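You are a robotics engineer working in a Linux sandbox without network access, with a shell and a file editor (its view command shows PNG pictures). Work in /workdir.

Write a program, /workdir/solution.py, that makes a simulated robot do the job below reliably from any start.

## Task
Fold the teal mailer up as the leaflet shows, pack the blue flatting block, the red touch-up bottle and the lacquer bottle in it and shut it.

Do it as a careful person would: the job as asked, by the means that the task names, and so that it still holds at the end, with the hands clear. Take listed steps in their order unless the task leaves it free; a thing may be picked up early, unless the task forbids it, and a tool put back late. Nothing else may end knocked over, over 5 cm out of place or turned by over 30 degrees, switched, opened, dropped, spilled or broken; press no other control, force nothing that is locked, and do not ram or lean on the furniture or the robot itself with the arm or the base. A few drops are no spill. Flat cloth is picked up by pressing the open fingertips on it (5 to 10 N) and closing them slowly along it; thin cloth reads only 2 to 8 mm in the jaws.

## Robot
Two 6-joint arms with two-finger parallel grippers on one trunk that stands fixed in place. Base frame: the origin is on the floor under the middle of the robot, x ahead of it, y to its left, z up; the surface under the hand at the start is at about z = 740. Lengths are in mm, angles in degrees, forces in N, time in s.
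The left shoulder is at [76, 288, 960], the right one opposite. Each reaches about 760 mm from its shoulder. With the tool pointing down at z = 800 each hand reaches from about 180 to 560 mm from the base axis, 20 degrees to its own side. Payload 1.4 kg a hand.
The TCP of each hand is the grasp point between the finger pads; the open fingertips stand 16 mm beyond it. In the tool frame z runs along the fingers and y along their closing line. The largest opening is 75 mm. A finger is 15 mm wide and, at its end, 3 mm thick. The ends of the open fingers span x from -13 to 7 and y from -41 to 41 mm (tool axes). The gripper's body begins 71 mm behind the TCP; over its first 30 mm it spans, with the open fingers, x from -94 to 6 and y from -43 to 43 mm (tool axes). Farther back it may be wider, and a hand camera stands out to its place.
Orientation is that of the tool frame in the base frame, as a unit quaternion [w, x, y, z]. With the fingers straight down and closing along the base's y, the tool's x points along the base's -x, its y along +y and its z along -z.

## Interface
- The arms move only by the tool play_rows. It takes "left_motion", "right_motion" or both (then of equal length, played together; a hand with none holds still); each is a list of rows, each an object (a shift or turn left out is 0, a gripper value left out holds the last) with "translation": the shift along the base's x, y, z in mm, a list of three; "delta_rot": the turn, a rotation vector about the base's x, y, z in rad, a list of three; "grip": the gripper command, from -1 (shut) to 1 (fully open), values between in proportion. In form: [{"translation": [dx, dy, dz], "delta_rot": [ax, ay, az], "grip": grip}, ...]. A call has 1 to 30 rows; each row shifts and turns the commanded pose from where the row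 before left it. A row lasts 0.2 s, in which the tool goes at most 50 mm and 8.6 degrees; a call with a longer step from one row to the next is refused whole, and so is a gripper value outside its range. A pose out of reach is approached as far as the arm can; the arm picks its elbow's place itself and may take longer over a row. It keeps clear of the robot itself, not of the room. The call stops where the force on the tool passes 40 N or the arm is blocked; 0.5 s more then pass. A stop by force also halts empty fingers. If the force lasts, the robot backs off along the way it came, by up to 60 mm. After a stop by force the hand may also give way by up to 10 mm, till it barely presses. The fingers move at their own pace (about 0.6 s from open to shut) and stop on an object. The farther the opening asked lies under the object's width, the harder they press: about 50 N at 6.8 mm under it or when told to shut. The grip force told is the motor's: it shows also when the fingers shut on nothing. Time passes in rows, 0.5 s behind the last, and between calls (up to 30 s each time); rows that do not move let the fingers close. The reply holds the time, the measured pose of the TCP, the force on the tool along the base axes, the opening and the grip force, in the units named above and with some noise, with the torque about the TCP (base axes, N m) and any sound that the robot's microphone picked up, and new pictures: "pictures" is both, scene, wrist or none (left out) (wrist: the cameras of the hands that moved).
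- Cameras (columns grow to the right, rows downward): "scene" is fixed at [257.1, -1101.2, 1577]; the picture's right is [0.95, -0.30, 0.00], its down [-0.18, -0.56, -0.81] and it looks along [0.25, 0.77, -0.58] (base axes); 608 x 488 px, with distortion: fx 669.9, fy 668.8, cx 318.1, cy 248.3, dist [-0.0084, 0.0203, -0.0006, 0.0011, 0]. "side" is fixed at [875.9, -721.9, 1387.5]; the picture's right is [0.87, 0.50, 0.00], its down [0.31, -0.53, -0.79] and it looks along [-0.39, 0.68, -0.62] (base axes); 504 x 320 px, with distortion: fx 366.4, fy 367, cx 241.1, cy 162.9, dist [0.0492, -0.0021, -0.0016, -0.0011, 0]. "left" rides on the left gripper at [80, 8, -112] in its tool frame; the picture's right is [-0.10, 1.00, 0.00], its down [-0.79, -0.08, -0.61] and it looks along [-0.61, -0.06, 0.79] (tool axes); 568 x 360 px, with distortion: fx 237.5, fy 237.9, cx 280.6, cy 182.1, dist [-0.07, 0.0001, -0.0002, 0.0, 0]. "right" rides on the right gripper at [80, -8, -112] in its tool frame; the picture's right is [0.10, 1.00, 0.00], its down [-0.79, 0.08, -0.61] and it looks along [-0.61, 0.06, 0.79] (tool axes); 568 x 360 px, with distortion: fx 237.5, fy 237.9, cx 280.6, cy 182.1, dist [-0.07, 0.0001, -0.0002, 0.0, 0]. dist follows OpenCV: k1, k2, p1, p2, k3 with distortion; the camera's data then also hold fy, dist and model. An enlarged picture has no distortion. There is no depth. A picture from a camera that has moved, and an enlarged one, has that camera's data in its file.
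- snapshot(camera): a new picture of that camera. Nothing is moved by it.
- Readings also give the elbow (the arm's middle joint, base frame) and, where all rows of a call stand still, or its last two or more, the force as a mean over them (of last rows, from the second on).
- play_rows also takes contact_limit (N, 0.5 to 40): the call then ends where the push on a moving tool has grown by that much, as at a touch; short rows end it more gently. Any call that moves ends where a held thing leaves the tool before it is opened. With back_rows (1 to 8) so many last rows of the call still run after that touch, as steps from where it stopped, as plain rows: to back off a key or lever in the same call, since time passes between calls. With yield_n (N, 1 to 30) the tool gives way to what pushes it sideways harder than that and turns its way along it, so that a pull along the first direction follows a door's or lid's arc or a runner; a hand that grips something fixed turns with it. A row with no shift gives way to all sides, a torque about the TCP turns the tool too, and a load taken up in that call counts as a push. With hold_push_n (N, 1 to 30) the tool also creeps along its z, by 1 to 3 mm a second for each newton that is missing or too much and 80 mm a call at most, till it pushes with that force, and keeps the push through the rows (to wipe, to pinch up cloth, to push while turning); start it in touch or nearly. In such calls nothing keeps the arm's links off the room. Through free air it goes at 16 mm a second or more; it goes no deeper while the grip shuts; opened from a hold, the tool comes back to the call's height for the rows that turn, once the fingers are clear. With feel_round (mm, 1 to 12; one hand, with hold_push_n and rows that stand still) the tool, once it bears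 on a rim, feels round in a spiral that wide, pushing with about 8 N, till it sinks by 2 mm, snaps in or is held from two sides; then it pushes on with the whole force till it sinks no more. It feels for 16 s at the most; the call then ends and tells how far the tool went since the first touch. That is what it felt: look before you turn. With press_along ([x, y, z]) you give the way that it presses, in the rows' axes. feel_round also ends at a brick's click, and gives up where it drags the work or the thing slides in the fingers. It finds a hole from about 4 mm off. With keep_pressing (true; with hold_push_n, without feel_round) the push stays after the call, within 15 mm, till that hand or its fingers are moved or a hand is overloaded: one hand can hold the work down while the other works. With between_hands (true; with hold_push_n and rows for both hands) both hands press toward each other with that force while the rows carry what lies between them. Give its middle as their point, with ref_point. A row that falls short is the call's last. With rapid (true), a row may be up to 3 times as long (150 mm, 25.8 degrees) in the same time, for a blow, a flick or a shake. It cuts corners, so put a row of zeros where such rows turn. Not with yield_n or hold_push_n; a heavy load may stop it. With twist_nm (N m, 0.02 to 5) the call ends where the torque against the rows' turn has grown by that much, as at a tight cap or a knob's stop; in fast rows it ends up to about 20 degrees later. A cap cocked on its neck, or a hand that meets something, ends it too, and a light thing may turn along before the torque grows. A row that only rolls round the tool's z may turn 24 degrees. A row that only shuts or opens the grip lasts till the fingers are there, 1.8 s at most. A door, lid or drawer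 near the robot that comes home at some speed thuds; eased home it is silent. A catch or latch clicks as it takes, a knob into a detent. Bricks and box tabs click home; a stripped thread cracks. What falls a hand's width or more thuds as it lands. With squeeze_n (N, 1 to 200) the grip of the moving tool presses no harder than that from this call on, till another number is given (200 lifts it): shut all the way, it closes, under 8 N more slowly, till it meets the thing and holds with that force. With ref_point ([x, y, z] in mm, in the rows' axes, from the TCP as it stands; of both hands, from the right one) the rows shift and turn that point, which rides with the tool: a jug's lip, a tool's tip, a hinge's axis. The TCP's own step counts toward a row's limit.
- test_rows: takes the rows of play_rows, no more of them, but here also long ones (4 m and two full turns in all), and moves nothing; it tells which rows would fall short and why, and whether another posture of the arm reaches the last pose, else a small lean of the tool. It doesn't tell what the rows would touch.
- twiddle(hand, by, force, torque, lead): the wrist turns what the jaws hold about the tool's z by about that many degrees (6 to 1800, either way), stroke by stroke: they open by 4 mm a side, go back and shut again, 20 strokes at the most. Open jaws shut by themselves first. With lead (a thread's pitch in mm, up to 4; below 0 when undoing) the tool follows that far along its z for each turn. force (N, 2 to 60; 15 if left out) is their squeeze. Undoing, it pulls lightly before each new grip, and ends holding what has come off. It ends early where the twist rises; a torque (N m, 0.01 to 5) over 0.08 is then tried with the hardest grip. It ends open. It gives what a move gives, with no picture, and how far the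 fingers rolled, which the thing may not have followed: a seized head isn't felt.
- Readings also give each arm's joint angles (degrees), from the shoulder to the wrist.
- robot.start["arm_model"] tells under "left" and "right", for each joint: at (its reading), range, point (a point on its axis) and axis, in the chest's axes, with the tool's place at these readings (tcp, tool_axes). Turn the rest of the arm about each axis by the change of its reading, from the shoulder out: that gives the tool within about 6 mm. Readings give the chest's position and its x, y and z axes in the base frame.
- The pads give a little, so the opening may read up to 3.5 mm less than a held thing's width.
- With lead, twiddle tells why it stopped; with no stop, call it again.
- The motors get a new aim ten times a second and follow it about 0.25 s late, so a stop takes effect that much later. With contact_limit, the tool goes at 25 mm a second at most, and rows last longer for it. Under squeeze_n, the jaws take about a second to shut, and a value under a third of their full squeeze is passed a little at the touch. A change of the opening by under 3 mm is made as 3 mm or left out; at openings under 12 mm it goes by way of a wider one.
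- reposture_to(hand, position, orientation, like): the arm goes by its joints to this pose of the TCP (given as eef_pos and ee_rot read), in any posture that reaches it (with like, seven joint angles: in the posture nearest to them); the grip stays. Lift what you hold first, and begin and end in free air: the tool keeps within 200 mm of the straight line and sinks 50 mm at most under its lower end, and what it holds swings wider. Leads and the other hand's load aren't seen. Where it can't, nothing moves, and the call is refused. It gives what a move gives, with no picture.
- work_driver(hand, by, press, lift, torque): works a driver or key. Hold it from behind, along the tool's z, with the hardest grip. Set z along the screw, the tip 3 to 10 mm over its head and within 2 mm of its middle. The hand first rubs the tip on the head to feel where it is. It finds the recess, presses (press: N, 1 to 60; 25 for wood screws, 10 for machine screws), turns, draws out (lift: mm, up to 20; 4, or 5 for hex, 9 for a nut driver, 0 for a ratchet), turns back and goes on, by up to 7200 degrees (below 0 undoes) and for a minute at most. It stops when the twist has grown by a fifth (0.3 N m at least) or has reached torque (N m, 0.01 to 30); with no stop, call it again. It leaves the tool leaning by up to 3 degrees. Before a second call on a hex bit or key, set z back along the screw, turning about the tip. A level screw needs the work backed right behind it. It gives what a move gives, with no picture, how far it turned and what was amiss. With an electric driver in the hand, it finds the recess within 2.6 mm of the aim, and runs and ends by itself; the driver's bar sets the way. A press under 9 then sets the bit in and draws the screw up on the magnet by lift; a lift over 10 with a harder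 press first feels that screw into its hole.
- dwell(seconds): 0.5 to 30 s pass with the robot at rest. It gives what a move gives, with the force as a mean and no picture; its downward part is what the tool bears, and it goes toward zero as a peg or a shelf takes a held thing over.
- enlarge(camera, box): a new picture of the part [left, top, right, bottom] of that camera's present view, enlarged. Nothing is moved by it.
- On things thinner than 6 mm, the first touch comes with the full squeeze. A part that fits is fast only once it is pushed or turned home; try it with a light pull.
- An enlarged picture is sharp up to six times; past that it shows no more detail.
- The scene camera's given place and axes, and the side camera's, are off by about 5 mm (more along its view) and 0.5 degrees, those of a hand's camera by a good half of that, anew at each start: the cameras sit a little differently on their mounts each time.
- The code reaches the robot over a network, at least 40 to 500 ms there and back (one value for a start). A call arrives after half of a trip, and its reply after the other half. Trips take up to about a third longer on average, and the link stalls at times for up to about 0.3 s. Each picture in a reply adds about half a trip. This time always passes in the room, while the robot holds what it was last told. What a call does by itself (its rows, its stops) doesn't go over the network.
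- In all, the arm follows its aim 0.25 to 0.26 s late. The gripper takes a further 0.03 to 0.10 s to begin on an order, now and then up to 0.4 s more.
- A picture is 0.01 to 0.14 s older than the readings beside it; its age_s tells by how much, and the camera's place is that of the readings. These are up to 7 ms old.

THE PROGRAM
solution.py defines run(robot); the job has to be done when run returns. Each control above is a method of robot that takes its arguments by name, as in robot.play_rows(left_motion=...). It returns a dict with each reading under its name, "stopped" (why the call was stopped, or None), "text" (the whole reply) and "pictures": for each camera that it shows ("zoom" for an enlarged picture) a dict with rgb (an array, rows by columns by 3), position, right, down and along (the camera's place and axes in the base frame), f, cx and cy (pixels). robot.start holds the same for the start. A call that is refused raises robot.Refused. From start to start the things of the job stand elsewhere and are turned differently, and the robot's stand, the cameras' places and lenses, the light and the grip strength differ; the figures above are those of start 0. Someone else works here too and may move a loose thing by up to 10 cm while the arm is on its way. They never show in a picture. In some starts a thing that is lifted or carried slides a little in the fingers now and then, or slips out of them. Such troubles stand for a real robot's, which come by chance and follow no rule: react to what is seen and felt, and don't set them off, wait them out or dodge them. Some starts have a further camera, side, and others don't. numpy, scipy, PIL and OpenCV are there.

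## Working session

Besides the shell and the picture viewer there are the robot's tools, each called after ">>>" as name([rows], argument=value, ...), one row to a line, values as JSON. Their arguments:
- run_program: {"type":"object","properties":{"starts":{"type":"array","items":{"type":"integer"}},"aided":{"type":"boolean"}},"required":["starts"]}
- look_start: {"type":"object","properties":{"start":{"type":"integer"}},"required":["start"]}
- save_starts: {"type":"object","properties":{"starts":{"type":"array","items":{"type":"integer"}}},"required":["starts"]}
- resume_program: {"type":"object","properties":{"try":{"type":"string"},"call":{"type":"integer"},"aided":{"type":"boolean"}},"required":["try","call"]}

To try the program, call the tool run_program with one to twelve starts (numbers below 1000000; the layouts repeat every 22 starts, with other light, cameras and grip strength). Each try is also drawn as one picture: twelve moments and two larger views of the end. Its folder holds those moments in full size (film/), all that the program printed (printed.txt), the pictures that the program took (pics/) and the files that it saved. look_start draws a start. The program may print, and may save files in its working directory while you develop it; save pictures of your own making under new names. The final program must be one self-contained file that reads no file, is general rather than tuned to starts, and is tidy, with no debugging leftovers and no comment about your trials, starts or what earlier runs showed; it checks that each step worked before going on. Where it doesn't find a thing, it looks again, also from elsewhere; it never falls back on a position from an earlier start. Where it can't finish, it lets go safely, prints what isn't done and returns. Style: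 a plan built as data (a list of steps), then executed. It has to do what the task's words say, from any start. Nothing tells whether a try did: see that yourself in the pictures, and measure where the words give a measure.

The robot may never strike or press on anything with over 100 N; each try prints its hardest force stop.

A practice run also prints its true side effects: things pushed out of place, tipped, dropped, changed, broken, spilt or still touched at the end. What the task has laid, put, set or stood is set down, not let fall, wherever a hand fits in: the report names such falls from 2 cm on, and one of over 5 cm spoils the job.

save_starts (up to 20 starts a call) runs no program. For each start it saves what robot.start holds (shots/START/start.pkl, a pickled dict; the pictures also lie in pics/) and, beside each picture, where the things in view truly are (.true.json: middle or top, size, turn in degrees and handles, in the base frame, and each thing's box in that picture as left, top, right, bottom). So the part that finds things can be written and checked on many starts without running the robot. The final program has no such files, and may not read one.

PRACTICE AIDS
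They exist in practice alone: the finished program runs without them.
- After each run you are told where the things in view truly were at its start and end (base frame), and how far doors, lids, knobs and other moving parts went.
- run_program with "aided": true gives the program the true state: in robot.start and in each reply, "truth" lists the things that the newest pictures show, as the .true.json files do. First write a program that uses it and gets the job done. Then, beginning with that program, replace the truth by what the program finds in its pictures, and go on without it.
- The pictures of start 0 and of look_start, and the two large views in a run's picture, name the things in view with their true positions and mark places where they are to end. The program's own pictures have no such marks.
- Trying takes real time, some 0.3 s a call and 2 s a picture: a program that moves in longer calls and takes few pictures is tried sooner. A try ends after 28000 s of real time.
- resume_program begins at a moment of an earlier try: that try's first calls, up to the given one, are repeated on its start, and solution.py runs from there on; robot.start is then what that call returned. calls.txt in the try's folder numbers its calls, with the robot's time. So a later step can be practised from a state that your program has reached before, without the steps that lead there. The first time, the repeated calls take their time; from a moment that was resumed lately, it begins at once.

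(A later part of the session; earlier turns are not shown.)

```bash
cd /workdir; P=runs/103_start105/pics; python mont.py m.jpg 3 520 $P/739_left.png $P/740_right.png $P/741_zoom.png $P/753_left.png $P/754_right.png $P/755_zoom.png $P/777_left.png $P/778_right.png $P/779_zoom.png; sed -n 1,140p src/f_steps.py
```

```text
# ---------------------------------------------------------------- finding the blank and the bench

AHEAD = vec(1, 0, 0)
TOWARD_ROBOT = -AHEAD
NO_PUSH = np.zeros(3)
OVERHANG = 36


def rest_pose(hand):
    return vec(290, 330 * OUTWARD[hand], 960), tool(-UP, vec(0, 1, 0), TOWARD_ROBOT)


def reaching(arm, point, tilt, roll=0):
    """Fingers leaning away from the arm's base, the camera on the near side unless rolled."""
    out = unit([*(point - arm.base)[:2], 0])
    return tool(leaning(out, tilt), np.cross(UP, out), -out - UP) @ turn(UP, roll * OUTWARD[arm.name])


def steepest(arm, point, roll=0):
    """Fingertips at a point, leaning no more than the reach asks for."""
    for tilt in range(0, 61, 4):
        pose = tip_at(point, reaching(arm, point, tilt, roll))
        if arm.inverse(*pose)[1] > 12:
            return pose
    raise Trouble(f"the {arm.name} hand cannot reach {point.round()}")


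def watching(arm, target, distance, tilt, roll, clear=0):
    """A pose from which the hand's camera looks at a target, tipped up by some degrees to keep the fingers clear of it."""
    R = reaching(arm, target, tilt + clear, roll)
    return target - R @ (vec(80, 0, -112) + distance * vec(-sin(38 - clear), 0, cos(38 - clear))), R


def rest(rig, *hands):
    hands = hands or HANDS
    paths = {}
    for hand in hands:
        p, R = rig.arms[hand].aim
        paths[hand] = rig.line(hand, [(vec(p[0], p[1], max(p[2], 880)), R), rest_pose(hand)])
    rig.play(paths)
    for hand in hands:
        rig.recover(hand)


def find_blank(rig):
    """Look from the resting place, and from others if the blank is not seen well enough from there."""
    rest(rig)
    for x, y in [(None, None)] + LOOKOUTS:
        views = [rig.picture(hand) if x is None else look_out(rig, hand, x, max(y, 200)) for hand in HANDS]
        m, share = match_blank(views + [rig.picture("scene")])
        note("blank", m.state[[0, 1, 5]], share, truth_of("teal mailer"))
        if share > 0.65:
            rig.known.suppose({"x": (m["x"], 15), "y": (m["y"], 15), "z": (TABLE, 0), "yaw": (m["yaw"], 3)})
            rig.look("scene", tries=40)
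            return
    raise Trouble("the blank is nowhere to be seen")


def calibrate(rig):
    """Look at the flat blank from several sides, which tells how the arms' readings are off."""
    first = rig.edge is None
    rig.known.doubt_cameras()
    moved(rig, 10)
    rest(rig)
    rig.look("scene")
    for hand in HANDS:
        arm, count = rig.arms[hand], 0
        rest(rig, OTHER[hand])
        for tilt, roll in ((0, 0), (20, 0), (15, 70), (35, 60), (15, -60)):
            for distance in (260, 320, 380, 440):
                p, R = watching(arm, rig.mailer.at(0, 40), distance, tilt, roll)
                if p[2] > TABLE + 85 and arm.inverse(p, R)[1] > 8:
                    rig.move(hand, (p, R), gap=75)
                    if first and count < 3:
                        rig.known.fit_fingertips(rig.picture(hand))
                    rig.look(hand, tries=80 if first and count < 3 else 0)
                    count += 1
                    break
        note(hand, rig.shares, rig.mailer.state[[0, 1, 5]], truth_of("teal mailer"))
    rest(rig)
    rig.look("scene")
    note("scene", rig.shares, rig.known.x[36:42], rig.known.x[:6], rig.known.x[18:24])
    rig.known.trust_cameras()


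def edge_profile(view, xs):
    """For each x, along how much of that line the picture shows the bench beginning."""
    pixels = view.project(bench_grid(np.r_[xs[0] - vec(3, 2, 1), xs, xs[-1] + vec(1, 2, 3)], np.arange(-380, 500, 4)))
    colour = np.log(view.sample(view.image, pixels) + 15)
    usable = view.shows(pixels) & (view.sample(cv2.dilate(view.teal, np.ones((5, 5))), pixels) < 0.04)
    usable = usable[:, 6:] & usable[:, :-6] & (view.sample(view.colours["bench"], pixels)[:, 6:] > 0.5)
    change = cv2.blur(colour[:, 6:] - colour[:, :-6], (1, 7))
    change = np.linalg.norm(change, axis=2) + 2 * np.abs(change[..., 0] - change[..., 2])
    return np.convolve((change / (change + 0.3) * ramp(change, 0.08, 0.2) * usable).mean(0), np.ones(5) / 5, "same")


def at_the_edge(x, upright=228):
    """The left hand's orientation for pressing down near the bench's edge: it leans away from the robot's stand."""
    return tool(leaning(TOWARD_ROBOT, np.clip((upright - x) / 1.8, 0, 33)), AHEAD, vec(0, 1, 0))


def feel_bench(rig, x):
    """Whether the left fingertips meet the bench so far out. None if they cannot get there."""
    point = max((vec(x, y, TABLE) for y in (90, 20, 160)),
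                key=lambda point: min(150, *(np.linalg.norm(thing.p - point) for thing in rig.things)))
    R = at_the_edge(x, 260)
    reached = rig.move("left", tip_at(point + 90 * UP, R), tip_at(point + 12 * UP, R), gap=0, step=25)
    if reached:
        settle(rig, "left", point, (1, 1, 0))
        reached = rig.shift("left", -30 * UP, step=4)
    depth = TABLE - rig.arms["left"].tip()[2]
    note("feel", x, depth, reached, rig.arms["left"].tip(), rig.arms["left"].force)
    rig.move("left", tip_at(point + 90 * UP, R), step=15)
    rig.recover("left")
    return bool(depth < 8) if reached else None


def guess_bench_edge(rig):
    """The bench's front edge is a line that three cameras agree on, with bench to be felt beyond it and none before it."""
    xs = np.arange(170, min(400, rig.mailer.at(0, BALANCE.imag)[0]))
    profiles = [edge_profile(rig.picture(name), xs) for name in ("scene", *HANDS)]
    agreed = sum(np.sqrt(np.convolve(profile, np.hanning(19), "same")) for profile in profiles)
    for _ in range(5):
        x = xs[agreed.argmax()]
        note("guess", x, agreed.max())
        if x > 218 and feel_bench(rig, x - 19):
            agreed *= xs < x - 12
        elif feel_bench(rig, x + 16) is False:
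            agreed *= xs > x + 12
        else:
            return x
    raise Trouble("the edge of the bench is nowhere to be found")


def find_bench_edge(rig):
    """A look from right above the edge tells it exactly."""
    rough = rig.edge or guess_bench_edge(rig)
    rig.move("left", (vec(rough + 30, 90, 900), tool(-UP, AHEAD, vec(0, 1, 0))), gap=75)
    near = rough + np.arange(-14, 15)
    close = edge_profile(rig.picture("left"), near)
```

View /workdir/m.jpg

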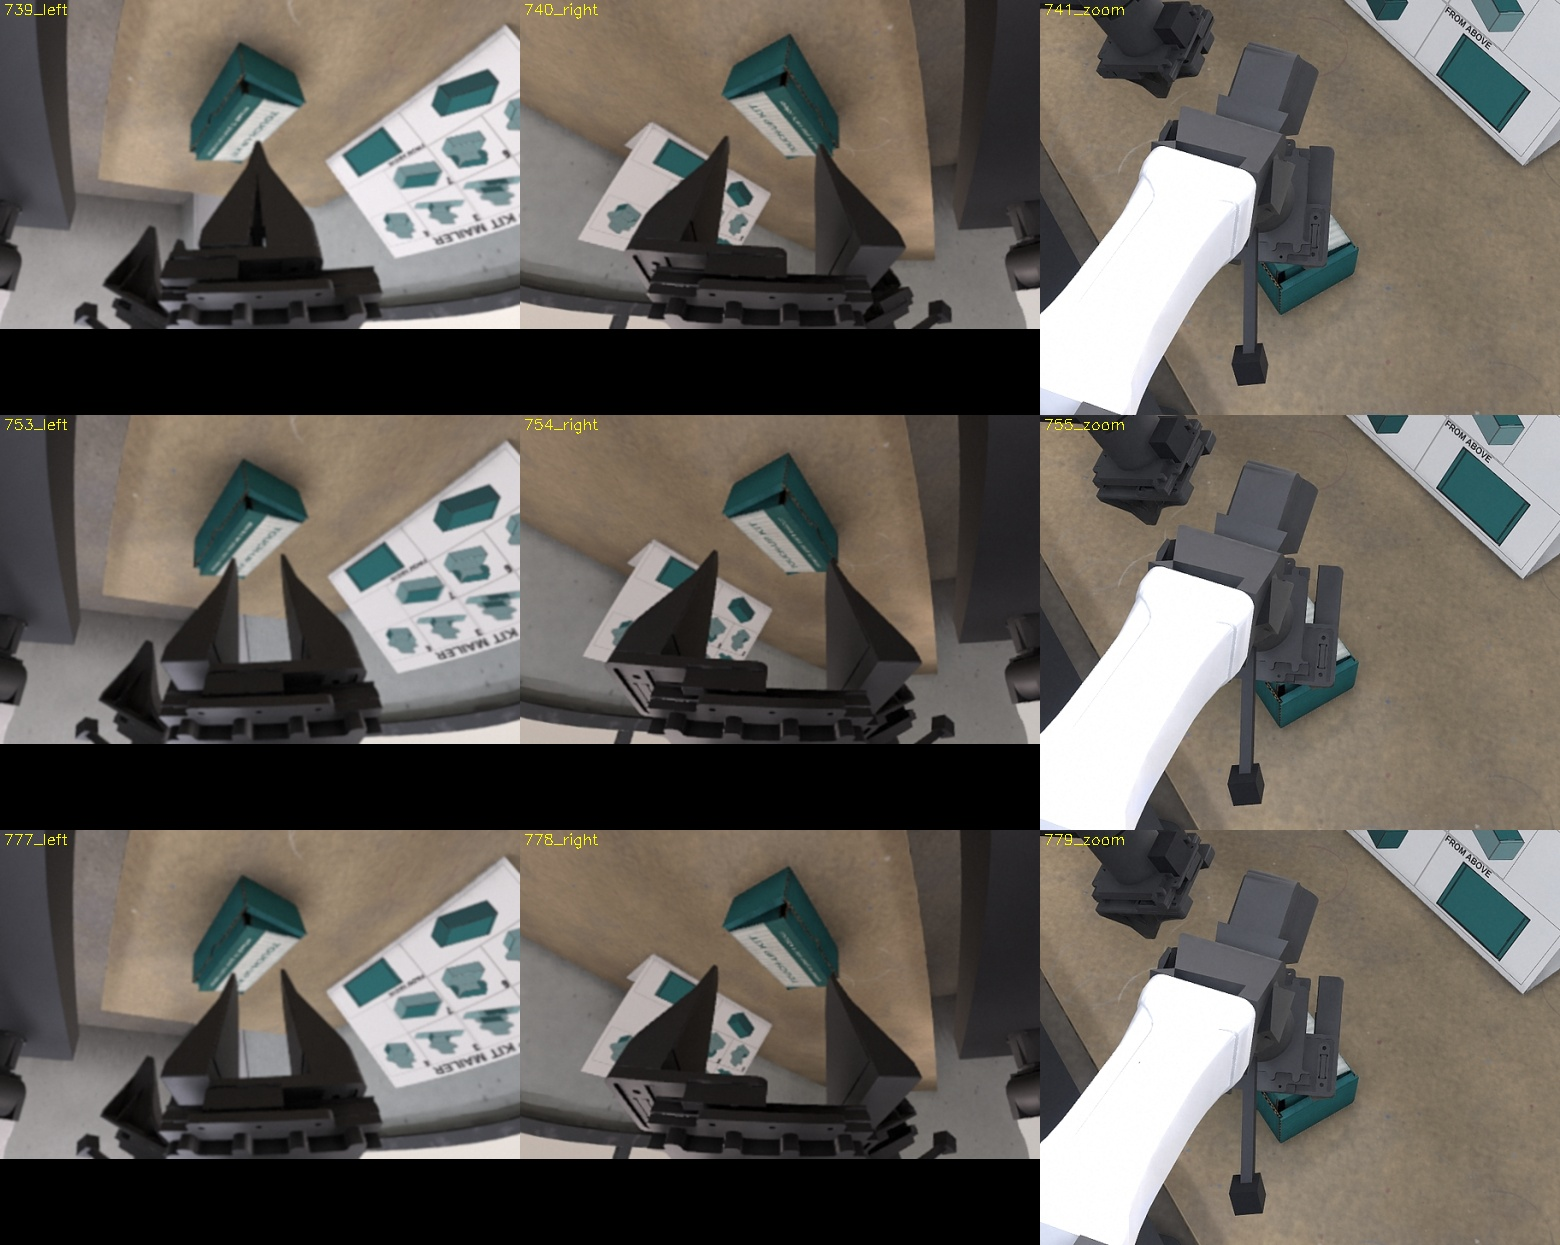

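```bash
cd /workdir; cat src/c_see.py
```

```text
# ---------------------------------------------------------------- pictures

def ramp(values, zero, one):
    return np.clip((values - zero) / (one - zero), 0, 1)


def bench_grid(xs, ys, height=0.0):
    return np.dstack([*np.meshgrid(xs, ys), np.full((len(ys), len(xs)), TABLE + height)])


BENCH_HUE = vec(1.12, 1, 0.82)


class View:
    """A picture with its camera. p and R are the camera's place and axes as best known."""

    def __init__(self, name, picture, arm=None):
        self.name, self.arm = name, arm
        self.image = cv2.GaussianBlur(np.asarray(picture["rgb"], np.float32), (0, 0), 0.7)
        self.given_p = self.p = np.array(picture["position"], float)
        axes = np.column_stack([picture["right"], picture["down"], picture["along"]])
        self.given_R = self.R = Rotation.from_matrix(axes).as_matrix()
        self.f = vec(picture["f"], picture.get("fy", picture["f"]))
        self.centre = vec(picture["cx"], picture["cy"])
        self.dist = np.zeros(5) if picture.get("dist") is None else np.array(picture["dist"], float)
        self.size = vec(*self.image.shape[1::-1])
        if arm:
            self.q, self.tool_R, self.gap = arm.q, arm.read_R, arm.gap
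        bench = self.bench_colour()
        cast = np.clip(bench / bench[1] / BENCH_HUE, 0.9, 1.1).astype(np.float32)
        r, g, b = np.moveaxis(self.image / cast, 2, 0)
        self.green = np.ascontiguousarray(g)
        self.teal = (np.minimum(g, b) - r - np.maximum(0, b - 1.15 * g)) / (r + g + b + 60)
        self.colours = self.sort_colours(bench)
        self.label = (self.teal > 0.06).astype(np.float32) - self.colours["bench"]
        self.coarse = None

    def bench_colour(self):
        """The bench's own colour tells the picture's brightness and cast."""
        pixels = self.project(bench_grid(np.arange(330, 700, 8), np.arange(-400, 400, 8)))
        seen = self.sample(self.image, pixels)[self.shows(pixels)]
        seen = seen[seen[:, 0] >= 0.95 * seen[:, 1:].max(1)]
        warmth = seen[:, 0] - seen[:, 2]
        return np.median(seen[warmth >= np.percentile(warmth, 40)], 0) if len(seen) > 20 else 135 * BENCH_HUE

    def sort_colours(self, bench):
        """For each colour a layer from 0 to 1."""
        r, g, b = np.moveaxis(np.log((self.image + 8) / (bench + 8)).astype(np.float32), 2, 0)
        plain = ramp(self.teal, 0.07, 0.04)
        black = self.specks(ramp(r, -0.05, -0.4) * ramp(b - r, 0.05, 0.22) * ramp(b - g, 0.55, 0.4) * plain)
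        glint = ramp(b - r, 0.15, 0.3) * plain * cv2.dilate(black, np.ones((15, 15)))
        return {"bench": ramp(r - b, -0.22, -0.12) * ramp(r - g, 0.35, 0.2) * ramp(g, -1.1, -0.8) * plain,
                "blue": ramp(b - g, 0.25, 0.5) * ramp(b - r, 0.55, 0.85) * plain,
                "red": ramp(r - g, 0.2, 0.6),
                "cream": ramp(g - r, 0.0, 0.07) * ramp(g, -0.25, 0.15) * ramp(b - g, 0.3, 0.18) * plain,
                "black": np.maximum(black, 0.8 * glint)}

    def allow_for_shade(self, outline):
        """Within this outline colours are dull, and nothing is bench."""
        within = cv2.fillPoly(np.zeros_like(self.green), [self.project(outline).round().astype(np.int32)], 1)
        r, g, b = np.moveaxis(np.log(self.image + 8), 2, 0)
        dull = {"red": ramp(r - g, 0.1, 0.3),
                "cream": ramp(self.teal, 0.09, 0.04) * ramp(r - g, 0.2, 0.1) * ramp(g - b, 0.03, 0.1)}
        self.colours.update({colour: np.maximum(self.colours[colour], within * layer) for colour, layer in dull.items()})

    def specks(self, layer, largest=60):
        """A layer without its lines and without the patches that are larger than so many mm on the bench."""
        solid = cv2.morphologyEx((layer > 0.3).astype(np.uint8), cv2.MORPH_OPEN, np.ones((3, 3)))
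        _, patches, boxes, middles = cv2.connectedComponentsWithStats(solid)
        depth = (TABLE + 25 - self.p[2]) / np.minimum(self.rays(middles)[:, 2], -0.05)
        small = boxes[:, 2:4].max(1) * depth / self.f[0] < largest
        return layer * cv2.dilate((small[patches] & (patches > 0)).astype(np.uint8), np.ones((3, 3)))

    def project(self, points):
        d = (np.asarray(points, float) - self.p) @ self.R
        x, y = np.moveaxis(d[..., :2] / np.maximum(d[..., 2:], 1e-3), -1, 0)
        k, r2 = self.dist, np.minimum(x * x + y * y, 3.3)
        radial = 1 + k[0] * r2 + k[1] * r2 ** 2 + k[4] * r2 ** 3
        bent = np.stack([x * radial + 2 * k[2] * x * y + k[3] * (r2 + 2 * x * x),
                         y * radial + k[2] * (r2 + 2 * y * y) + 2 * k[3] * x * y], -1)
        return np.where(((d[..., 2] > 15) & (r2 < 3.2))[..., None], self.centre + self.f * bent, -1e4)

    def rays(self, pixels):
        K = np.array([[self.f[0], 0, self.centre[0]], [0, self.f[1], self.centre[1]], [0, 0, 1]])
        flat = cv2.undistortPoints(np.asarray(pixels, float).reshape(-1, 1, 2), K, self.dist)[:, 0]
        return np.c_[flat, np.ones(len(flat))] @ self.R.T

    def shows(self, pixels, border=4):
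        return np.all((pixels > border) & (pixels < self.size - 1 - border), -1)

    @staticmethod
    def sample(layer, pixels):
        return cv2.remap(layer, np.asarray(pixels, np.float32), None, cv2.INTER_LINEAR)

    def at(self, layer, points):
        """A layer's values where these points are seen; zero outside the picture."""
        return self.sample(layer, self.project(points))

    def overlap(self, frames, shrink=4):
        """How much of a mailer with these panel frames would fall on teal, less what would fall on the bench."""
        size = (self.size / shrink).astype(int)
        if self.coarse is None:
            grid = np.stack(np.meshgrid(np.arange(size[0]), np.arange(size[1])), -1) * shrink
            straight = np.dstack([(grid - self.centre) / self.f, np.ones(size[::-1])])
            self.coarse = self.sample(cv2.blur(self.label, (shrink, shrink)),
                                      self.project(self.p + 100 * straight @ self.R.T))
        mask = np.zeros(size[::-1], np.uint8)
        for name, (R, p) in frames.items():
            d = (PANELS[name][3] @ R[:, :2].T + p + R[:, 2] * CARD / 2 - self.p) @ self.R
            if d[:, 2].max() > 20:
                pixels = (self.centre + self.f * d[:, :2] / np.maximum(d[:, 2:], 10)) / shrink
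                cv2.fillPoly(mask, [np.round(pixels * 8).astype(np.int32)], 1, cv2.LINE_8, 3)
        return float((self.coarse * mask).sum())


def crossings(frames, eye, points):
    """For each ray from the eye and each panel: how far along it meets the panel (1: at its point)."""
    found = np.full((len(points), len(NAMES)), np.inf)
    for index, name in enumerate(NAMES):
        R, p = frames[name]
        origin, rays = (eye - p) @ R, (points - eye) @ R
        for face in (0, CARD):
            t = (face - origin[2]) / (rays[:, 2] + 1e-9)
            met = (t > 0) & inside(PANELS[name][3], origin[:2] + t[:, None] * rays[:, :2])
            found[met, index] = np.minimum(found[met, index], t[met])
    return found


def expected_edges(frames, view):
    """The points where the picture should show the end of a teal face, against the room or against a cut edge."""
    R = np.array([frames[name][0] for name in NAMES])[RIM_PANEL]
    normal, out = R[:, :, 2], np.einsum("nij,nj->ni", R[:, :, :2], RIM_OUT)
    P = np.einsum("nij,nj->ni", R[:, :, :2], RIM_POINT) + np.array([frames[name][1] for name in NAMES])[RIM_PANEL]
    facing = ((view.p - P) * normal).sum(1) / np.linalg.norm(view.p - P, axis=1)
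    P = P + normal * (facing[:, None] > 0) * CARD
    k = np.flatnonzero(view.shows(view.project(P)) & (np.abs(facing) > 0.15))
    P, out, along, panel = P[k], out[k], np.cross(normal[k], out[k]), RIM_PANEL[k]
    distance = np.linalg.norm(P - view.p, axis=1)
    ray = (P - view.p) / distance[:, None]
    across = np.cross(ray, along)
    across *= (np.sign((across * out).sum(1)) / np.linalg.norm(across, axis=1))[:, None]
    before = crossings(frames, view.p, P - out)
    before[np.arange(len(k)), panel] = np.inf
    cut = np.where(RIM_CREASE[k], 0, CARD * np.maximum(0, -(out * ray).sum(1)))
    beyond = crossings(frames, view.p, P + across * (cut + 1.2)[:, None]).min(1, initial=np.inf)
    free = np.isinf(beyond)
    use = (before.min(1, initial=np.inf) > 1 - 2 / distance) & (free | (cut * view.f[0] / distance > 1.2) & (beyond > 1))
    pixels = view.project(P)
    n = (view.project(P + along) - pixels)[:, ::-1] * [1, -1]
    n *= (np.sign(((view.project(P + across) - pixels) * n).sum(1)) / (np.linalg.norm(n, axis=1) + 1e-9))[:, None]
    return {"P": P[use], "pixel": pixels[use], "normal": n[use], "panel": panel[use], "free": free[use]}


def find_edges(view, edges, reach):
    """How far from each expected point, along its normal, the picture has such an edge, and whether it has one."""
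    if not len(edges["P"]):
        return np.zeros(0), np.zeros(0, bool)
    reach = np.broadcast_to(reach, len(edges["P"]))[:, None]
    s = np.arange(-np.ceil(reach.max()) - 2, np.ceil(reach.max()) + 2.1, 0.5)
    n = edges["normal"][:, None]
    line = edges["pixel"][:, None] + n * s[:, None]
    beside = [line + n[..., ::-1] * [shift, -shift] for shift in (-2, 0, 2)]
    teal = np.array([view.sample(view.teal, points) for points in beside])
    green = np.array([view.sample(view.green, points) for points in beside])
    fades = (teal[..., :-6] - teal[..., 6:]).min(0)
    darkens = 0.25 * ((green[..., :-6] - green[..., 6:]) / (green[..., :-6] + 20)).min(0)
    valid = (teal[1, :, :-6] > 0.07) & view.shows(line[:, 3:-3], 3)
    score, s = np.where(edges["free"][:, None], fades, np.maximum(fades, darkens)) * valid, s[3:-3]
    peak = (score >= np.roll(score, 1, 1)) & (score > np.roll(score, -1, 1)) & (score > 0.05) & (np.abs(s) <= reach)
    peak &= np.roll(valid, 1, 1) & np.roll(valid, -1, 1)
    j = np.argmax(peak * (np.minimum(score, 0.15) + 0.05) / (1 + (s / (0.6 * reach)) ** 2), 1).clip(1, len(s) - 2)
    a, b, c = (score[np.arange(len(j)), j + k] for k in (-1, 0, 1))
    return s[j] + 0.25 * np.clip((a - c) / np.minimum(a - 2 * b + c, -1e-6), -1, 1), peak[np.arange(len(j)), j]


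def find_fingertip(view, near):
    """The pixel of the dark fingertip that points up the picture near a pixel, or None."""
    x, y = np.round(near).astype(int)
    patch = cv2.resize(view.image[y - 14:y + 16, x - 14:x + 15].max(2), None, fx=4, fy=4, interpolation=cv2.INTER_CUBIC)
    dark, light = np.percentile(patch[-24:], 12), np.median(patch[:12])
    if light < 1.6 * dark or patch[:12].min() < 0.7 * light:
        return None
    parts = cv2.connectedComponents((patch < (dark + light) / 2).astype(np.uint8))[1]
    rows, columns = np.nonzero(parts == np.bincount(parts[-4], minlength=2)[1:].argmax() + 1)
    if not len(rows) or rows.min() < 12:
        return None
    return vec(x - 14 + (columns[rows < rows.min() + 6].mean() - 1.5) / 4, y - 14 + (rows.min() - 2) / 4)




def match_blank(views, cell=5):
    """The flat blank that covers the most teal and the least bench, and the share of it that was seen as teal."""
    xs, ys = np.arange(-60, 1000, cell), np.arange(-700, 700, cell)
    label = np.clip(sum(view.at(view.label, bench_grid(xs, ys)) for view in views), -1, 1)
    half, best = 280 // cell, (-np.inf,)
    for yaw in range(0, 360, 4):
        mask = np.zeros((2 * half + 1,) * 2, np.float32)
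        for *_, outline in PANELS.values():
            cv2.fillPoly(mask, [np.round(outline @ turn(UP, yaw)[:2, :2].T / cell + half).astype(np.int32)], 1)
        _, share, _, (i, j) = cv2.minMaxLoc(cv2.matchTemplate(label, mask / mask.sum(), cv2.TM_CCORR))
        best = max(best, (share, xs[i + half], ys[j + half], yaw))
    return Mailer.lying(*best[1:]), best[0]


class Thing:
    """A thing to pack: points of its surface by colour, the ways it can lie, and where it was last seen."""

    def __init__(self, name, hand, colour, size):
        self.name, self.hand, self.colour, self.size = name, hand, colour, vec(*size)
        self.round = size[0] == size[1]
        self.p, self.R, self.missed_at = None, np.eye(3), []
        if self.round:
            self.parts = {colour: self.rings((15, 2, 0.5), (12.5, 5, 1.5)),
                          "black": self.rings((8, 11, 0), (8, 19, 1), (7, 20, 9), (3, 20, 9))}
            self.stances = [(np.eye(3), [0]), (turn(vec(0, 1, 0), 90), range(0, 360, 15))]
        else:
            signs = np.array([(x, y, z) for x in np.linspace(-1, 1, 5) for y in (-1, 0, 1) for z in (-1, 1)])
            self.parts = {colour: (signs * (self.size / 2 - 1), None)}
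            self.stances = [(np.eye(3), range(0, 180, 10)), (turn(vec(1, 0, 0), 90), range(0, 180, 10))]

    @staticmethod
    def rings(*rings):
        """Points and normals on rings of (radius, height, how much they face up)."""
        ways = [heading(angle) for angle in range(0, 360, 30)]
        return (np.array([radius * way + z * UP for radius, z, _ in rings for way in ways]),
                np.array([unit(way + up * UP) for _, _, up in rings for way in ways]))

    def height(self, R=None):
        R = self.R if R is None else R
        return self.size[np.abs(R[2]).argmax()]

    def width(self, way):
        """Across a level direction."""
        return self.size[0 if self.round else np.abs(heading(way + 90) @ self.R).argmax()]

    def distance(self, points):
        x, y, z = np.abs((points - self.p) @ self.R).T
        reach = np.c_[np.hypot(x, y), 0 * y, z] if self.round else np.c_[x, y, z]
        return np.linalg.norm((reach - self.size / 2).clip(0), axis=1)

    def foot(self):
        return vec(*self.p[:2], TABLE)

    def likeness(self, view, places, R):
        """How well the picture shows it at each of these places, from 0 to 1."""
        total = np.ones(len(places))
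        for colour, (points, normals) in self.parts.items():
            facing = np.ones(len(points)) if normals is None else np.clip(normals @ R.T @ unit(view.p - places[0]), 0, 0.4)
            total *= view.at(view.colours[colour], places[:, None] + points @ R.T) @ facing / (facing.sum() + 1e-3)
        round_about = places[:, None] + [self.size.max() * heading(angle) for angle in range(0, 360, 30)]
        ground = view.at(view.colours["bench"], round_about) + (view.at(view.teal, round_about) > 0.06)
        if not self.round:
            ray = unit(places[0] - view.p)
            ways = np.array([turn(ray, angle) @ unit(np.cross(ray, view.R[:, 0])) for angle in range(0, 360, 20)])
            blur = 2 + 1.5 * np.linalg.norm(places[0] - view.p) / view.f[0]
            outline = ways * (np.abs(ways @ R) @ self.size / 2 + blur)[:, None]
            total *= 1 - view.at(view.colours[self.colour], places[:, None] + outline).mean(1)
        if self.colour == "cream":
            total *= ramp(view.at(view.colours["red"], places[:, None] + self.parts["cream"][0] @ R.T).mean(1), 0.15, 0.03)
        return total ** (1 / len(self.parts)) * ramp(ground.mean(1), 0.3, 0.7)

    def match(self, view, near=None, within=130, cell=4):
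        """Its likeness, middle and axes where the picture shows it best."""
        xs, ys = np.arange(200, 800, cell), np.arange(-600, 600, cell)
        grid = bench_grid(xs, ys, 22)
        hint = np.prod([cv2.blur(view.at(view.colours[colour], grid), (9, 9)) for colour in self.parts], 0)
        hint *= cv2.blur(np.abs(view.at(view.label, grid)), (25, 25)) ** 2
        hint *= np.linalg.norm(grid - view.p, axis=2) < 2.3 * view.f[0]
        if near is not None:
            hint *= np.linalg.norm((grid - near)[..., :2], axis=2) < within
        best = (0.0, None, None)
        for _ in range(5):
            seed = grid.reshape(-1, 3)[hint.argmax()]
            hint *= np.linalg.norm(grid - seed, axis=2) > 30
            for k, (stance, yaws) in enumerate(self.stances):
                middle = vec(*seed[:2], TABLE + self.height(stance) / 2)
                for span, steps in ((21, 15), (4, 9)):
                    offsets = np.linspace(-span, span, steps)
                    places = middle + (bench_grid(offsets, offsets) - TABLE * UP).reshape(-1, 3)
                    scores = np.array([self.likeness(view, places, turn(UP, yaw) @ stance) for yaw in yaws])
                    weights = np.exp(60 * (scores - scores.max()))
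                    middle, yaw = weights.sum(0) @ places / weights.sum(), yaws[weights.sum(1).argmax()]
                    yaws = yaw + np.linspace(-8, 8, 9) if len(yaws) > 1 else yaws
                misses = sum(np.linalg.norm(middle - place) < 45 for place in self.missed_at if near is None)
                likeness = scores.max() * (0.75 if k else 1) * 0.8 ** misses
                if likeness > best[0]:
                    best = (likeness, middle, turn(UP, yaw) @ stance)
        return best


def make_things():
    return [Thing("blue flatting block", "right", "blue", (60, 38, 20)),
            Thing("red touch-up bottle", "left", "red", (32, 32, 40)),
            Thing("lacquer bottle", "left", "cream", (32, 32, 40))]
```

```bash
cd /workdir; cat src/a_geo.py; cat src/z_dev.py; cat tmp/l4.py; cat mk.sh
```

```text
"""Fold the teal mailer as its leaflet shows, pack the flatting block and the two bottles in it, and shut it.

The mailer is modelled as flat panels joined by creases. That model and the arms' errors are fitted to the pictures,
and every move is laid out in the mailer's own frame. Card springs back, so each crease is bent well past its angle
and held there for a while. make_plan lists the stages of the job, and run carries them out.
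"""
import re

import cv2
import numpy as np
from scipy.spatial.transform import Rotation

TABLE = 740.0
CARD = 3.0
UP = np.array([0.0, 0.0, 1.0])
# in the tool's axes: the middle of the fingertips, and their corner on the camera's side
TIP = np.array([0.0, 0.0, 16.0])
CORNER = np.array([5.0, 0.0, 16.0])
HANDS = ("left", "right")
OTHER = {"left": "right", "right": "left"}
OUTWARD = {"left": 1, "right": -1}


class Trouble(Exception):
    """A step did not come out as it should."""


# ---------------------------------------------------------------- geometry

def vec(*values):
    return np.array(values, float)


def unit(v):
    return np.asarray(v, float) / np.linalg.norm(v)


def limited(v, most):
    return v * most / max(most, np.linalg.norm(v))


def sin(degrees):
    return np.sin(np.radians(degrees))


def cos(degrees):
    return np.cos(np.radians(degrees))


def wrap(degrees):
    return (degrees + 180) % 360 - 180


def heading(degrees):
    return vec(cos(degrees), sin(degrees), 0)


def bearing(v):
    return np.degrees(np.arctan2(v[1], v[0]))


def rot(rotvec):
    return cv2.Rodrigues(np.asarray(rotvec, float))[0]


def turn(axis, degrees):
    return rot(np.asarray(axis, float) * np.radians(degrees))


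def rotvec(R):
    return Rotation.from_matrix(R).as_rotvec()


def inside(polygon, points):
    a, b = polygon, np.roll(polygon, -1, 0)
    x, y = points[:, :1], points[:, 1:2]
    cut = (b[:, 0] - a[:, 0]) * (y - a[:, 1]) / (b[:, 1] - a[:, 1] + 1e-12) + a[:, 0]
    return (((a[:, 1] > y) != (b[:, 1] > y)) & (x < cut)).sum(1) % 2 == 1


# ---------------------------------------------------------------- the mailer
# Its frame lies under the middle of the floor panel: u to the right, v toward the lid, w up.

def make_panels():
    """name: (parent, point on the crease, axis that folds it inward, outline on the flat blank)"""
    def arc(u, v, radius, first, last, n):
        return [(u + radius * cos(t), v + radius * sin(t)) for t in np.linspace(first, last, n)]

    def strip(u0, u1, half0, half1):
        return [(u0, -half0), (u1, -half1), (u1, half1), (u0, half0)]

    def band(half, v0, v1):
        return [(-half, v0), (half, v0), (half, v1), (-half, v1)]

    panels = {
        "floor": (None, (0, 0), (1, 0), band(85.7, -49, 49)),
        "front": ("floor", (0, -49), (-1, 0),
                  [(-82.4, -49), (-82.4, -114)] + arc(0, -114, 11, 180, 0, 7) + [(82.4, -114), (82.4, -49)]),
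        "back": ("floor", (0, 49), (1, 0), band(82.4, 49, 114)),
        "lid": ("back", (0, 114), (1, 0), band(74.4, 114, 208.6)),
        "tuck": ("lid", (0, 208.6), (1, 0),
                 [(-69.4, 208.6), (69.4, 208.6)] + arc(45.4, 243, 24, 0, 90, 5) + arc(-45.4, 243, 24, 90, 180, 5)),
    }
    ear = [(82.4, 52), (123, 52), (126.5, 55.5), (126.5, 97), (102, 111), (82.4, 112)]
    wing = [(74.4, 117), (84, 118), (94, 122), (104, 129), (116, 140), (129.5, 156), (129.5, 182), (74.4, 202)]
    for sign, side in ((-1, "left "), (1, "right ")):
        for name, parent, outline in (
                ("front ear", "front", [(u, -v) for u, v in ear[::-1]]),
                ("back ear", "back", ear),
                ("wing", "lid", wing),
                ("outer", "floor", strip(85.7, 150.8, 50, 50)),
                ("top", side + "outer", strip(150.8, 157.5, 46, 46)),
                ("inner", side + "top", strip(157.5, 219.5, 46, 43.5))):
            panels[side + name] = (parent, (sign * outline[0][0], 0), (0, -sign),
                                   [(sign * u, v) for u, v in outline[::sign]])
    return {name: (parent, vec(*point, CARD / 2), vec(*axis, 0), np.array(outline, float))
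            for name, (parent, point, axis, outline) in panels.items()}


def make_rim(spacing=4.0):
    """Points along all outlines: their panel, place, outward direction and whether they lie on a crease."""
    rows = []
    for index, name in enumerate(NAMES):
        outline = PANELS[name][3]
        for a, b in zip(outline, np.roll(outline, -1, 0)):
            n = max(1, round(np.linalg.norm(b - a) / spacing))
            out = unit([b[1] - a[1], a[0] - b[0]])
            points = a + np.outer((np.arange(n) + 0.5) / n, b - a)
            crease = np.any([inside(PANELS[m][3], points + 0.4 * out) for m in NAMES if m != name], 0)
            rows += [(index, *point, *out, flag) for point, flag in zip(points, crease)]
    rows = np.array(rows)
    return rows[:, 0].astype(int), rows[:, 1:3], rows[:, 3:5], rows[:, 5] > 0


def hangs_on(name, crease):
    return name is not None and (name == crease or hangs_on(PANELS[name][0], crease))


PANELS = make_panels()
NAMES = list(PANELS)
CREASES = NAMES[1:]
RIM_PANEL, RIM_POINT, RIM_OUT, RIM_CREASE = make_rim()
HANGS_ON = np.array([[hangs_on(name, crease) for crease in CREASES] for name in NAMES])


class Mailer:
    """Its state: place (3), tilt about x and y, yaw, then the angle of every crease (mm, degrees)."""
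    KEYS = ["x", "y", "z", "tilt x", "tilt y", "yaw"] + CREASES

    def __init__(self, state):
        self.state = np.array(state, float)
        self.p = self.state[:3]
        self.R = rot(np.radians([state[3], state[4], 0])) @ turn(UP, state[5])
        self.u, self.v = self.R[:, 0], self.R[:, 1]

    @classmethod
    def lying(cls, x, y, yaw):
        return cls([x, y, TABLE, 0, 0, yaw] + [0] * len(CREASES))

    def __getitem__(self, key):
        return self.state[self.KEYS.index(key)]

    def at(self, u, v, w=0.0):
        return self.p + self.R @ vec(u, v, w)

    def local(self, points):
        return (points - self.p) @ self.R

    def frames(self):
        frames = {"floor": (self.R, self.p)}
        for name, angle in zip(CREASES, self.state[6:]):
            parent, point, axis, _ = PANELS[name]
            R, p = frames[parent]
            fold = turn(axis, angle)
            frames[name] = (R @ fold, p + R @ (point - fold @ point))
        return frames

    def on(self, panel, u, v, w=CARD / 2):
        """Where a point of the flat blank is now."""
        R, p = self.frames()[panel]
        return p + R @ vec(u, v, w)


# ---------------------------------------------------------------- DEV ONLY
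import os, pickle, traceback
np.set_printoptions(precision=1, suppress=True, linewidth=220, legacy='1.25')
_log = open('log.txt', 'w'); TRUTH = {}
def _fmt(x):
    if isinstance(x, (float, np.floating)): return '%.2f' % x if abs(x) < 2 else '%.1f' % x
    if isinstance(x, (list, tuple)): return '[' + ' '.join(_fmt(y) for y in x) + ']'
    if isinstance(x, dict): return '{' + ' '.join(f'{k}:{_fmt(v)}' for k, v in x.items()) + '}'
    return ' '.join(str(x).split())
def note(*a): print(*[_fmt(x) for x in a], file=_log, flush=True)
def _short(n):
    n = n[12:].replace(' wall top', ' top').replace(' wall', '').replace('lid wing', 'wing').replace(' flap', ''); return n
class Spy:
    def __init__(s, robot, n=0): s.r = robot; s.n = n; s.start = robot.start; s.Refused = robot.Refused; s.fresh = {}; s.note(robot.start)
    def note(s, r):
        for l in r.get('text', '').split('\n'):
            if l and not l.startswith(('time', 'left_', 'right_', 'chest', 'left joints allow', 'right joints allow', 'taken', 'mean')) and 'times; it has' not in l and 'stops so far' not in l: note('  #', s.n, l[:260])
        for t in r.get('truth') or []:
            if isinstance(t, dict) and ('bottle' in t['name'] or 'block' in t['name']) and t['name'] in TRUTH and np.linalg.norm(np.subtract(t['centre'], TRUTH[t['name']]['centre'])) > 4: note('  ! moved', s.n, t['name'][:7], TRUTH[t['name']]['centre'], t['centre'], t['tilt'])
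            if isinstance(t, dict): TRUTH[t['name']] = s.fresh[t['name']] = t
    def __getattr__(s, name):
        def call(**k):
            s.n += 1
            try: r = getattr(s.r, name)(**k)
            except s.Refused as e: note('  # REFUSED', s.n, str(e)[:260]); raise
            s.note(r); s.last = r; return r
        return call
def truth_of(n):
    t = TRUTH.get(n); return 'T%s y%s t%s' % ([round(x) for x in t['centre']], t['yaw'], t['tilt']) if t else ''
def keep(rig, v):
    _save(rig, v, False); pickle.dump(dict(image=v.image.astype(np.uint8), p=v.p, R=v.R, f=v.f, c=v.centre, dist=v.dist, truth=dict(rig.robot.fresh)), open('i%03d.pkl' % rig.robot.n, 'wb'))
def _abbr(n): return ''.join(w[0] for w in n.split()).upper() if ' ' in n else n
def truth_line(rig):
    f = rig.robot.fresh; m = f.get('teal mailer')
    return ('%s y%s t%s ' % (m['centre'], m['yaw'], m['tilt']) if m else '') + ' '.join('%s=%.*f' % (_abbr(_short(n)), FINE, t['now']) for n, t in sorted(f.items()) if 'now' in t and abs(t['now']) > 1.5 and (not ONLY or _abbr(_short(n)) in ONLY))
def _save(rig, v, overlay):
    k = 1.0 if v.size[0] > 560 else 1.2
    im = cv2.resize(v.image[..., ::-1].clip(0, 255).astype(np.uint8), None, fx=k, fy=k)
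    if overlay:
        e = expected_edges(rig.mailer.frames(), v); d, ok = find_edges(v, e, 3)
        for p, o in zip(e['pixel'], ok): cv2.circle(im, (round(k * p[0]), round(k * p[1])), 1, (0, 255, 255) if o else (0, 0, 255), -1)
    cv2.imwrite('v%03d_%s.jpg' % (rig.robot.n, v.name), im)
def _keep(rig, views, before=None):
    arms = rig.arms
    pickle.dump(dict(views=views, x=before or (rig.known.x, rig.known.cov), truth=dict(rig.robot.fresh), arms=arms), open('k%03d.pkl' % rig.robot.n, 'wb'))
def peek(rig, *cams, half=230.):
    rig.robot.fresh = {}
    for c in cams: _save(rig, rig.picture(c, rig.mailer.at(0, 20, 50), half), False)
    note('   peek', rig.robot.n, truth_line(rig))
_look = Rig.look; _fit_any = Estimate.fit_any; LASTFIT = []
def _dev_fit_any(s, views, tries):
    r = _fit_any(s, views, tries); LASTFIT[:] = views, r; return r
Estimate.fit_any = _dev_fit_any
_vinit = View.__init__
def _dev_vinit(s, name, picture, arm=None): _vinit(s, name, picture, arm); s.raw = picture if arm or picture['f'] > 700 else None
View.__init__ = _dev_vinit
def _dev_look(rig, *cams, **k):
    before = (rig.known.x.copy(), rig.known.cov.copy())
    rig.robot.fresh = {}
    try: _look(rig, *cams, **k)
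    except Trouble: note('   badlook', LASTFIT[1], truth_line(rig)); raise
    m = rig.mailer; views, rig.shares = LASTFIT
    if getattr(rig, 'loud', 0) and abs(m['back']) > 20: pickle.dump(dict(pics=[v.raw for v in views], q=[getattr(v, 'q', None) for v in views], tool=[getattr(v, 'tool_R', None) for v in views], names=cams, x=before, truth=dict(rig.robot.fresh), k=k), open('k%03d.pkl' % rig.robot.n, 'wb'))
    if getattr(rig, 'loud', 0) and not rig.known.cov[0, 0]:
        for v in views: _save(rig, v, True)
        note('   look', rig.robot.n, rig.shares, m.state[:6], ' '.join('%s=%.0f' % (_abbr(n), m[n]) for n in CREASES if abs(m[n]) > 1.5), '| true', truth_line(rig))
    return views
Rig.look = _dev_look
_trace = open('trace.txt', 'w'); _take = Rig.take
def _dev_take(rig, reply):
    r = _take(rig, reply); m = rig.mailer
    print(rig.robot.n, traceback.extract_stack()[-4].name, ' | '.join('%s tip%s aim%s g%.0f F%s' % (h[0], _fmt(m.local(a.tip()).round().astype(int)), _fmt(m.local(a.aim[0] + a.aim[1] @ TIP).round().astype(int)), a.gap, _fmt((a.force @ m.R).round().astype(int))) for h, a in rig.arms.items()), file=_trace, flush=True)
    return r
Rig.take = _dev_take
def _dump(rig, name):
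    r, rig.robot = rig.robot, None
    import copyreg, io
    class P(pickle.Pickler):
        def reducer_override(s, o):
            if type(o) in (Rig, Arm, Estimate, View, Mailer, Thing): return (object.__new__, (object,)) if 0 else (dict, (), None, None, iter([('__cls__', type(o).__name__)] + list(vars(o).items())))
            return NotImplemented
    P(open(name, 'wb')).dump((rig, r.n, TRUTH)); rig.robot = r
def _revive(o, seen):
    if id(o) in seen: return seen[id(o)]
    if isinstance(o, dict):
        if '__cls__' in o:
            x = seen[id(o)] = object.__new__(globals()[o['__cls__']]); vars(x).update({k: _revive(v, seen) for k, v in o.items() if k != '__cls__'}); return x
        x = seen[id(o)] = {}; x.update({k: _revive(v, seen) for k, v in o.items()}); return x
    if isinstance(o, list): return [_revive(v, seen) for v in o]
    return o
def run(robot):
    first = 0
    if RESUME:
        first = RESUME[1]; d, n, t = pickle.load(open('../%s/ck%d.pkl' % (RESUME[0] if '_' in RESUME[0] else RESUME[0] + '_' + os.getcwd().split('_')[-1], first), 'rb')); rig = _revive(d, {}); TRUTH.update(t); rig.robot = Spy(robot, n); vars(rig).setdefault('locked', set()); [vars(a).setdefault('push', np.zeros(3)) for a in rig.arms.values()]
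    else: rig = Rig(Spy(robot))
    plan = make_plan(); rig.loud = 1
    def logged(step):
        def call(rig, *a):
            if step is not check: note('--', step.__name__, a, rig.robot.n)
            try: step(rig, *a)
            except Exception as e: note('FAILED', rig.robot.n, [f.name for f in traceback.extract_tb(e.__traceback__)][1:], repr(e), '' if isinstance(e, Trouble) else traceback.format_exc()[-400:]); raise
        return call
    try:
        for i, (goal, steps) in list(enumerate(plan))[first:LAST]:
            note('== step', i, goal, 'call', rig.robot.n); _dump(rig, 'ck%d.pkl' % i)
            if not achieve(rig, goal, [(logged(f), *a) for f, *a in steps], ATTEMPTS): return
        if LAST is None: rest(rig)
        note('== end', i + 1, 'call', rig.robot.n); _dump(rig, 'ck%d.pkl' % (i + 1))
    except Exception as e: note('CRASH', traceback.format_exc()[-500:])

# forced slips for practice: DROP = {colour: [(u, v, w), ...]}
_carry = carry
def carry(rig, thing, route, goal):
    if rig.locked and DROP.get(thing.colour) and abs(rig.mailer.local(goal[0])[0]) < 77:
        u, v, w = DROP[thing.colour].pop(0); m = rig.mailer
        p = goal[0] + m.at(u, v, w) - vec(*(goal[0] + goal[1] @ TIP)[:2], TABLE)
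        rig.move(thing.hand, *route[:-2], (vec(p[0], p[1], route[-1][0][2] + 14), goal[1]), (p, goal[1]), step=25)
        width = rig.arms[thing.hand].gap; rig.grip(thing.hand, width + 10); rig.wait(1); note('DROPPED', truth_of(thing.name))
        thing.p = vec(*rig.arms[thing.hand].tip()[:2], thing.p[2])
        release(rig, thing, min(75, width + 12), max(0, TABLE + 120 - rig.arms[thing.hand].tip()[2]) * UP); rig.recover(thing.hand); look_again(rig, thing)
        return False
    return _carry(rig, thing, route, goal)
import pickle,glob,os
src=''.join(open(f).read() for f in sorted(glob.glob('/workdir/src/[a-k]_*.py'))); exec(src)
z=open('/workdir/src/z_dev.py').read(); exec(z[z.index('def _revive'):z.index('def run(')])
np.set_printoptions(precision=1,suppress=True,linewidth=200)
def note(*a): pass
def ck(run,i):
    d,n,t=pickle.load(open('/workdir/runs/%s/ck%d.pkl'%(run,i),'rb')); return _revive(d,{}),t
if __name__=='__main__':
  for r in sorted(glob.glob('/workdir/runs/092_*')):
    r=os.path.basename(r); rig,t=ck(r,14); m=rig.mailer
    tm=t['teal mailer']; M=Mailer.lying(*tm['centre'][:2],tm['yaw'])
    print(r,[m.local(x.p)[:2] for x in rig.things[:2]],'true',[M.local(vec(*t[x.name]['centre']))[:2] for x in rig.things[:2]],free_slot(rig,rig.things[2]))
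#!/bin/bash
# mk.sh [last] [run step]
cd /workdir; { cat src/[a-z]_*.py; echo "LAST=${1:-None}"; if [ -n "$2" ]; then echo "RESUME=('$2',$3)"; else echo "RESUME=None"; fi; } > solution.py
python -m pyflakes solution.py 2>/dev/null | head; python -c "import ast;ast.parse(open('solution.py').read())"
[ -n "$2" ] && grep "== \(step\|end\) $3 " runs/$2*/log.txt; true
```

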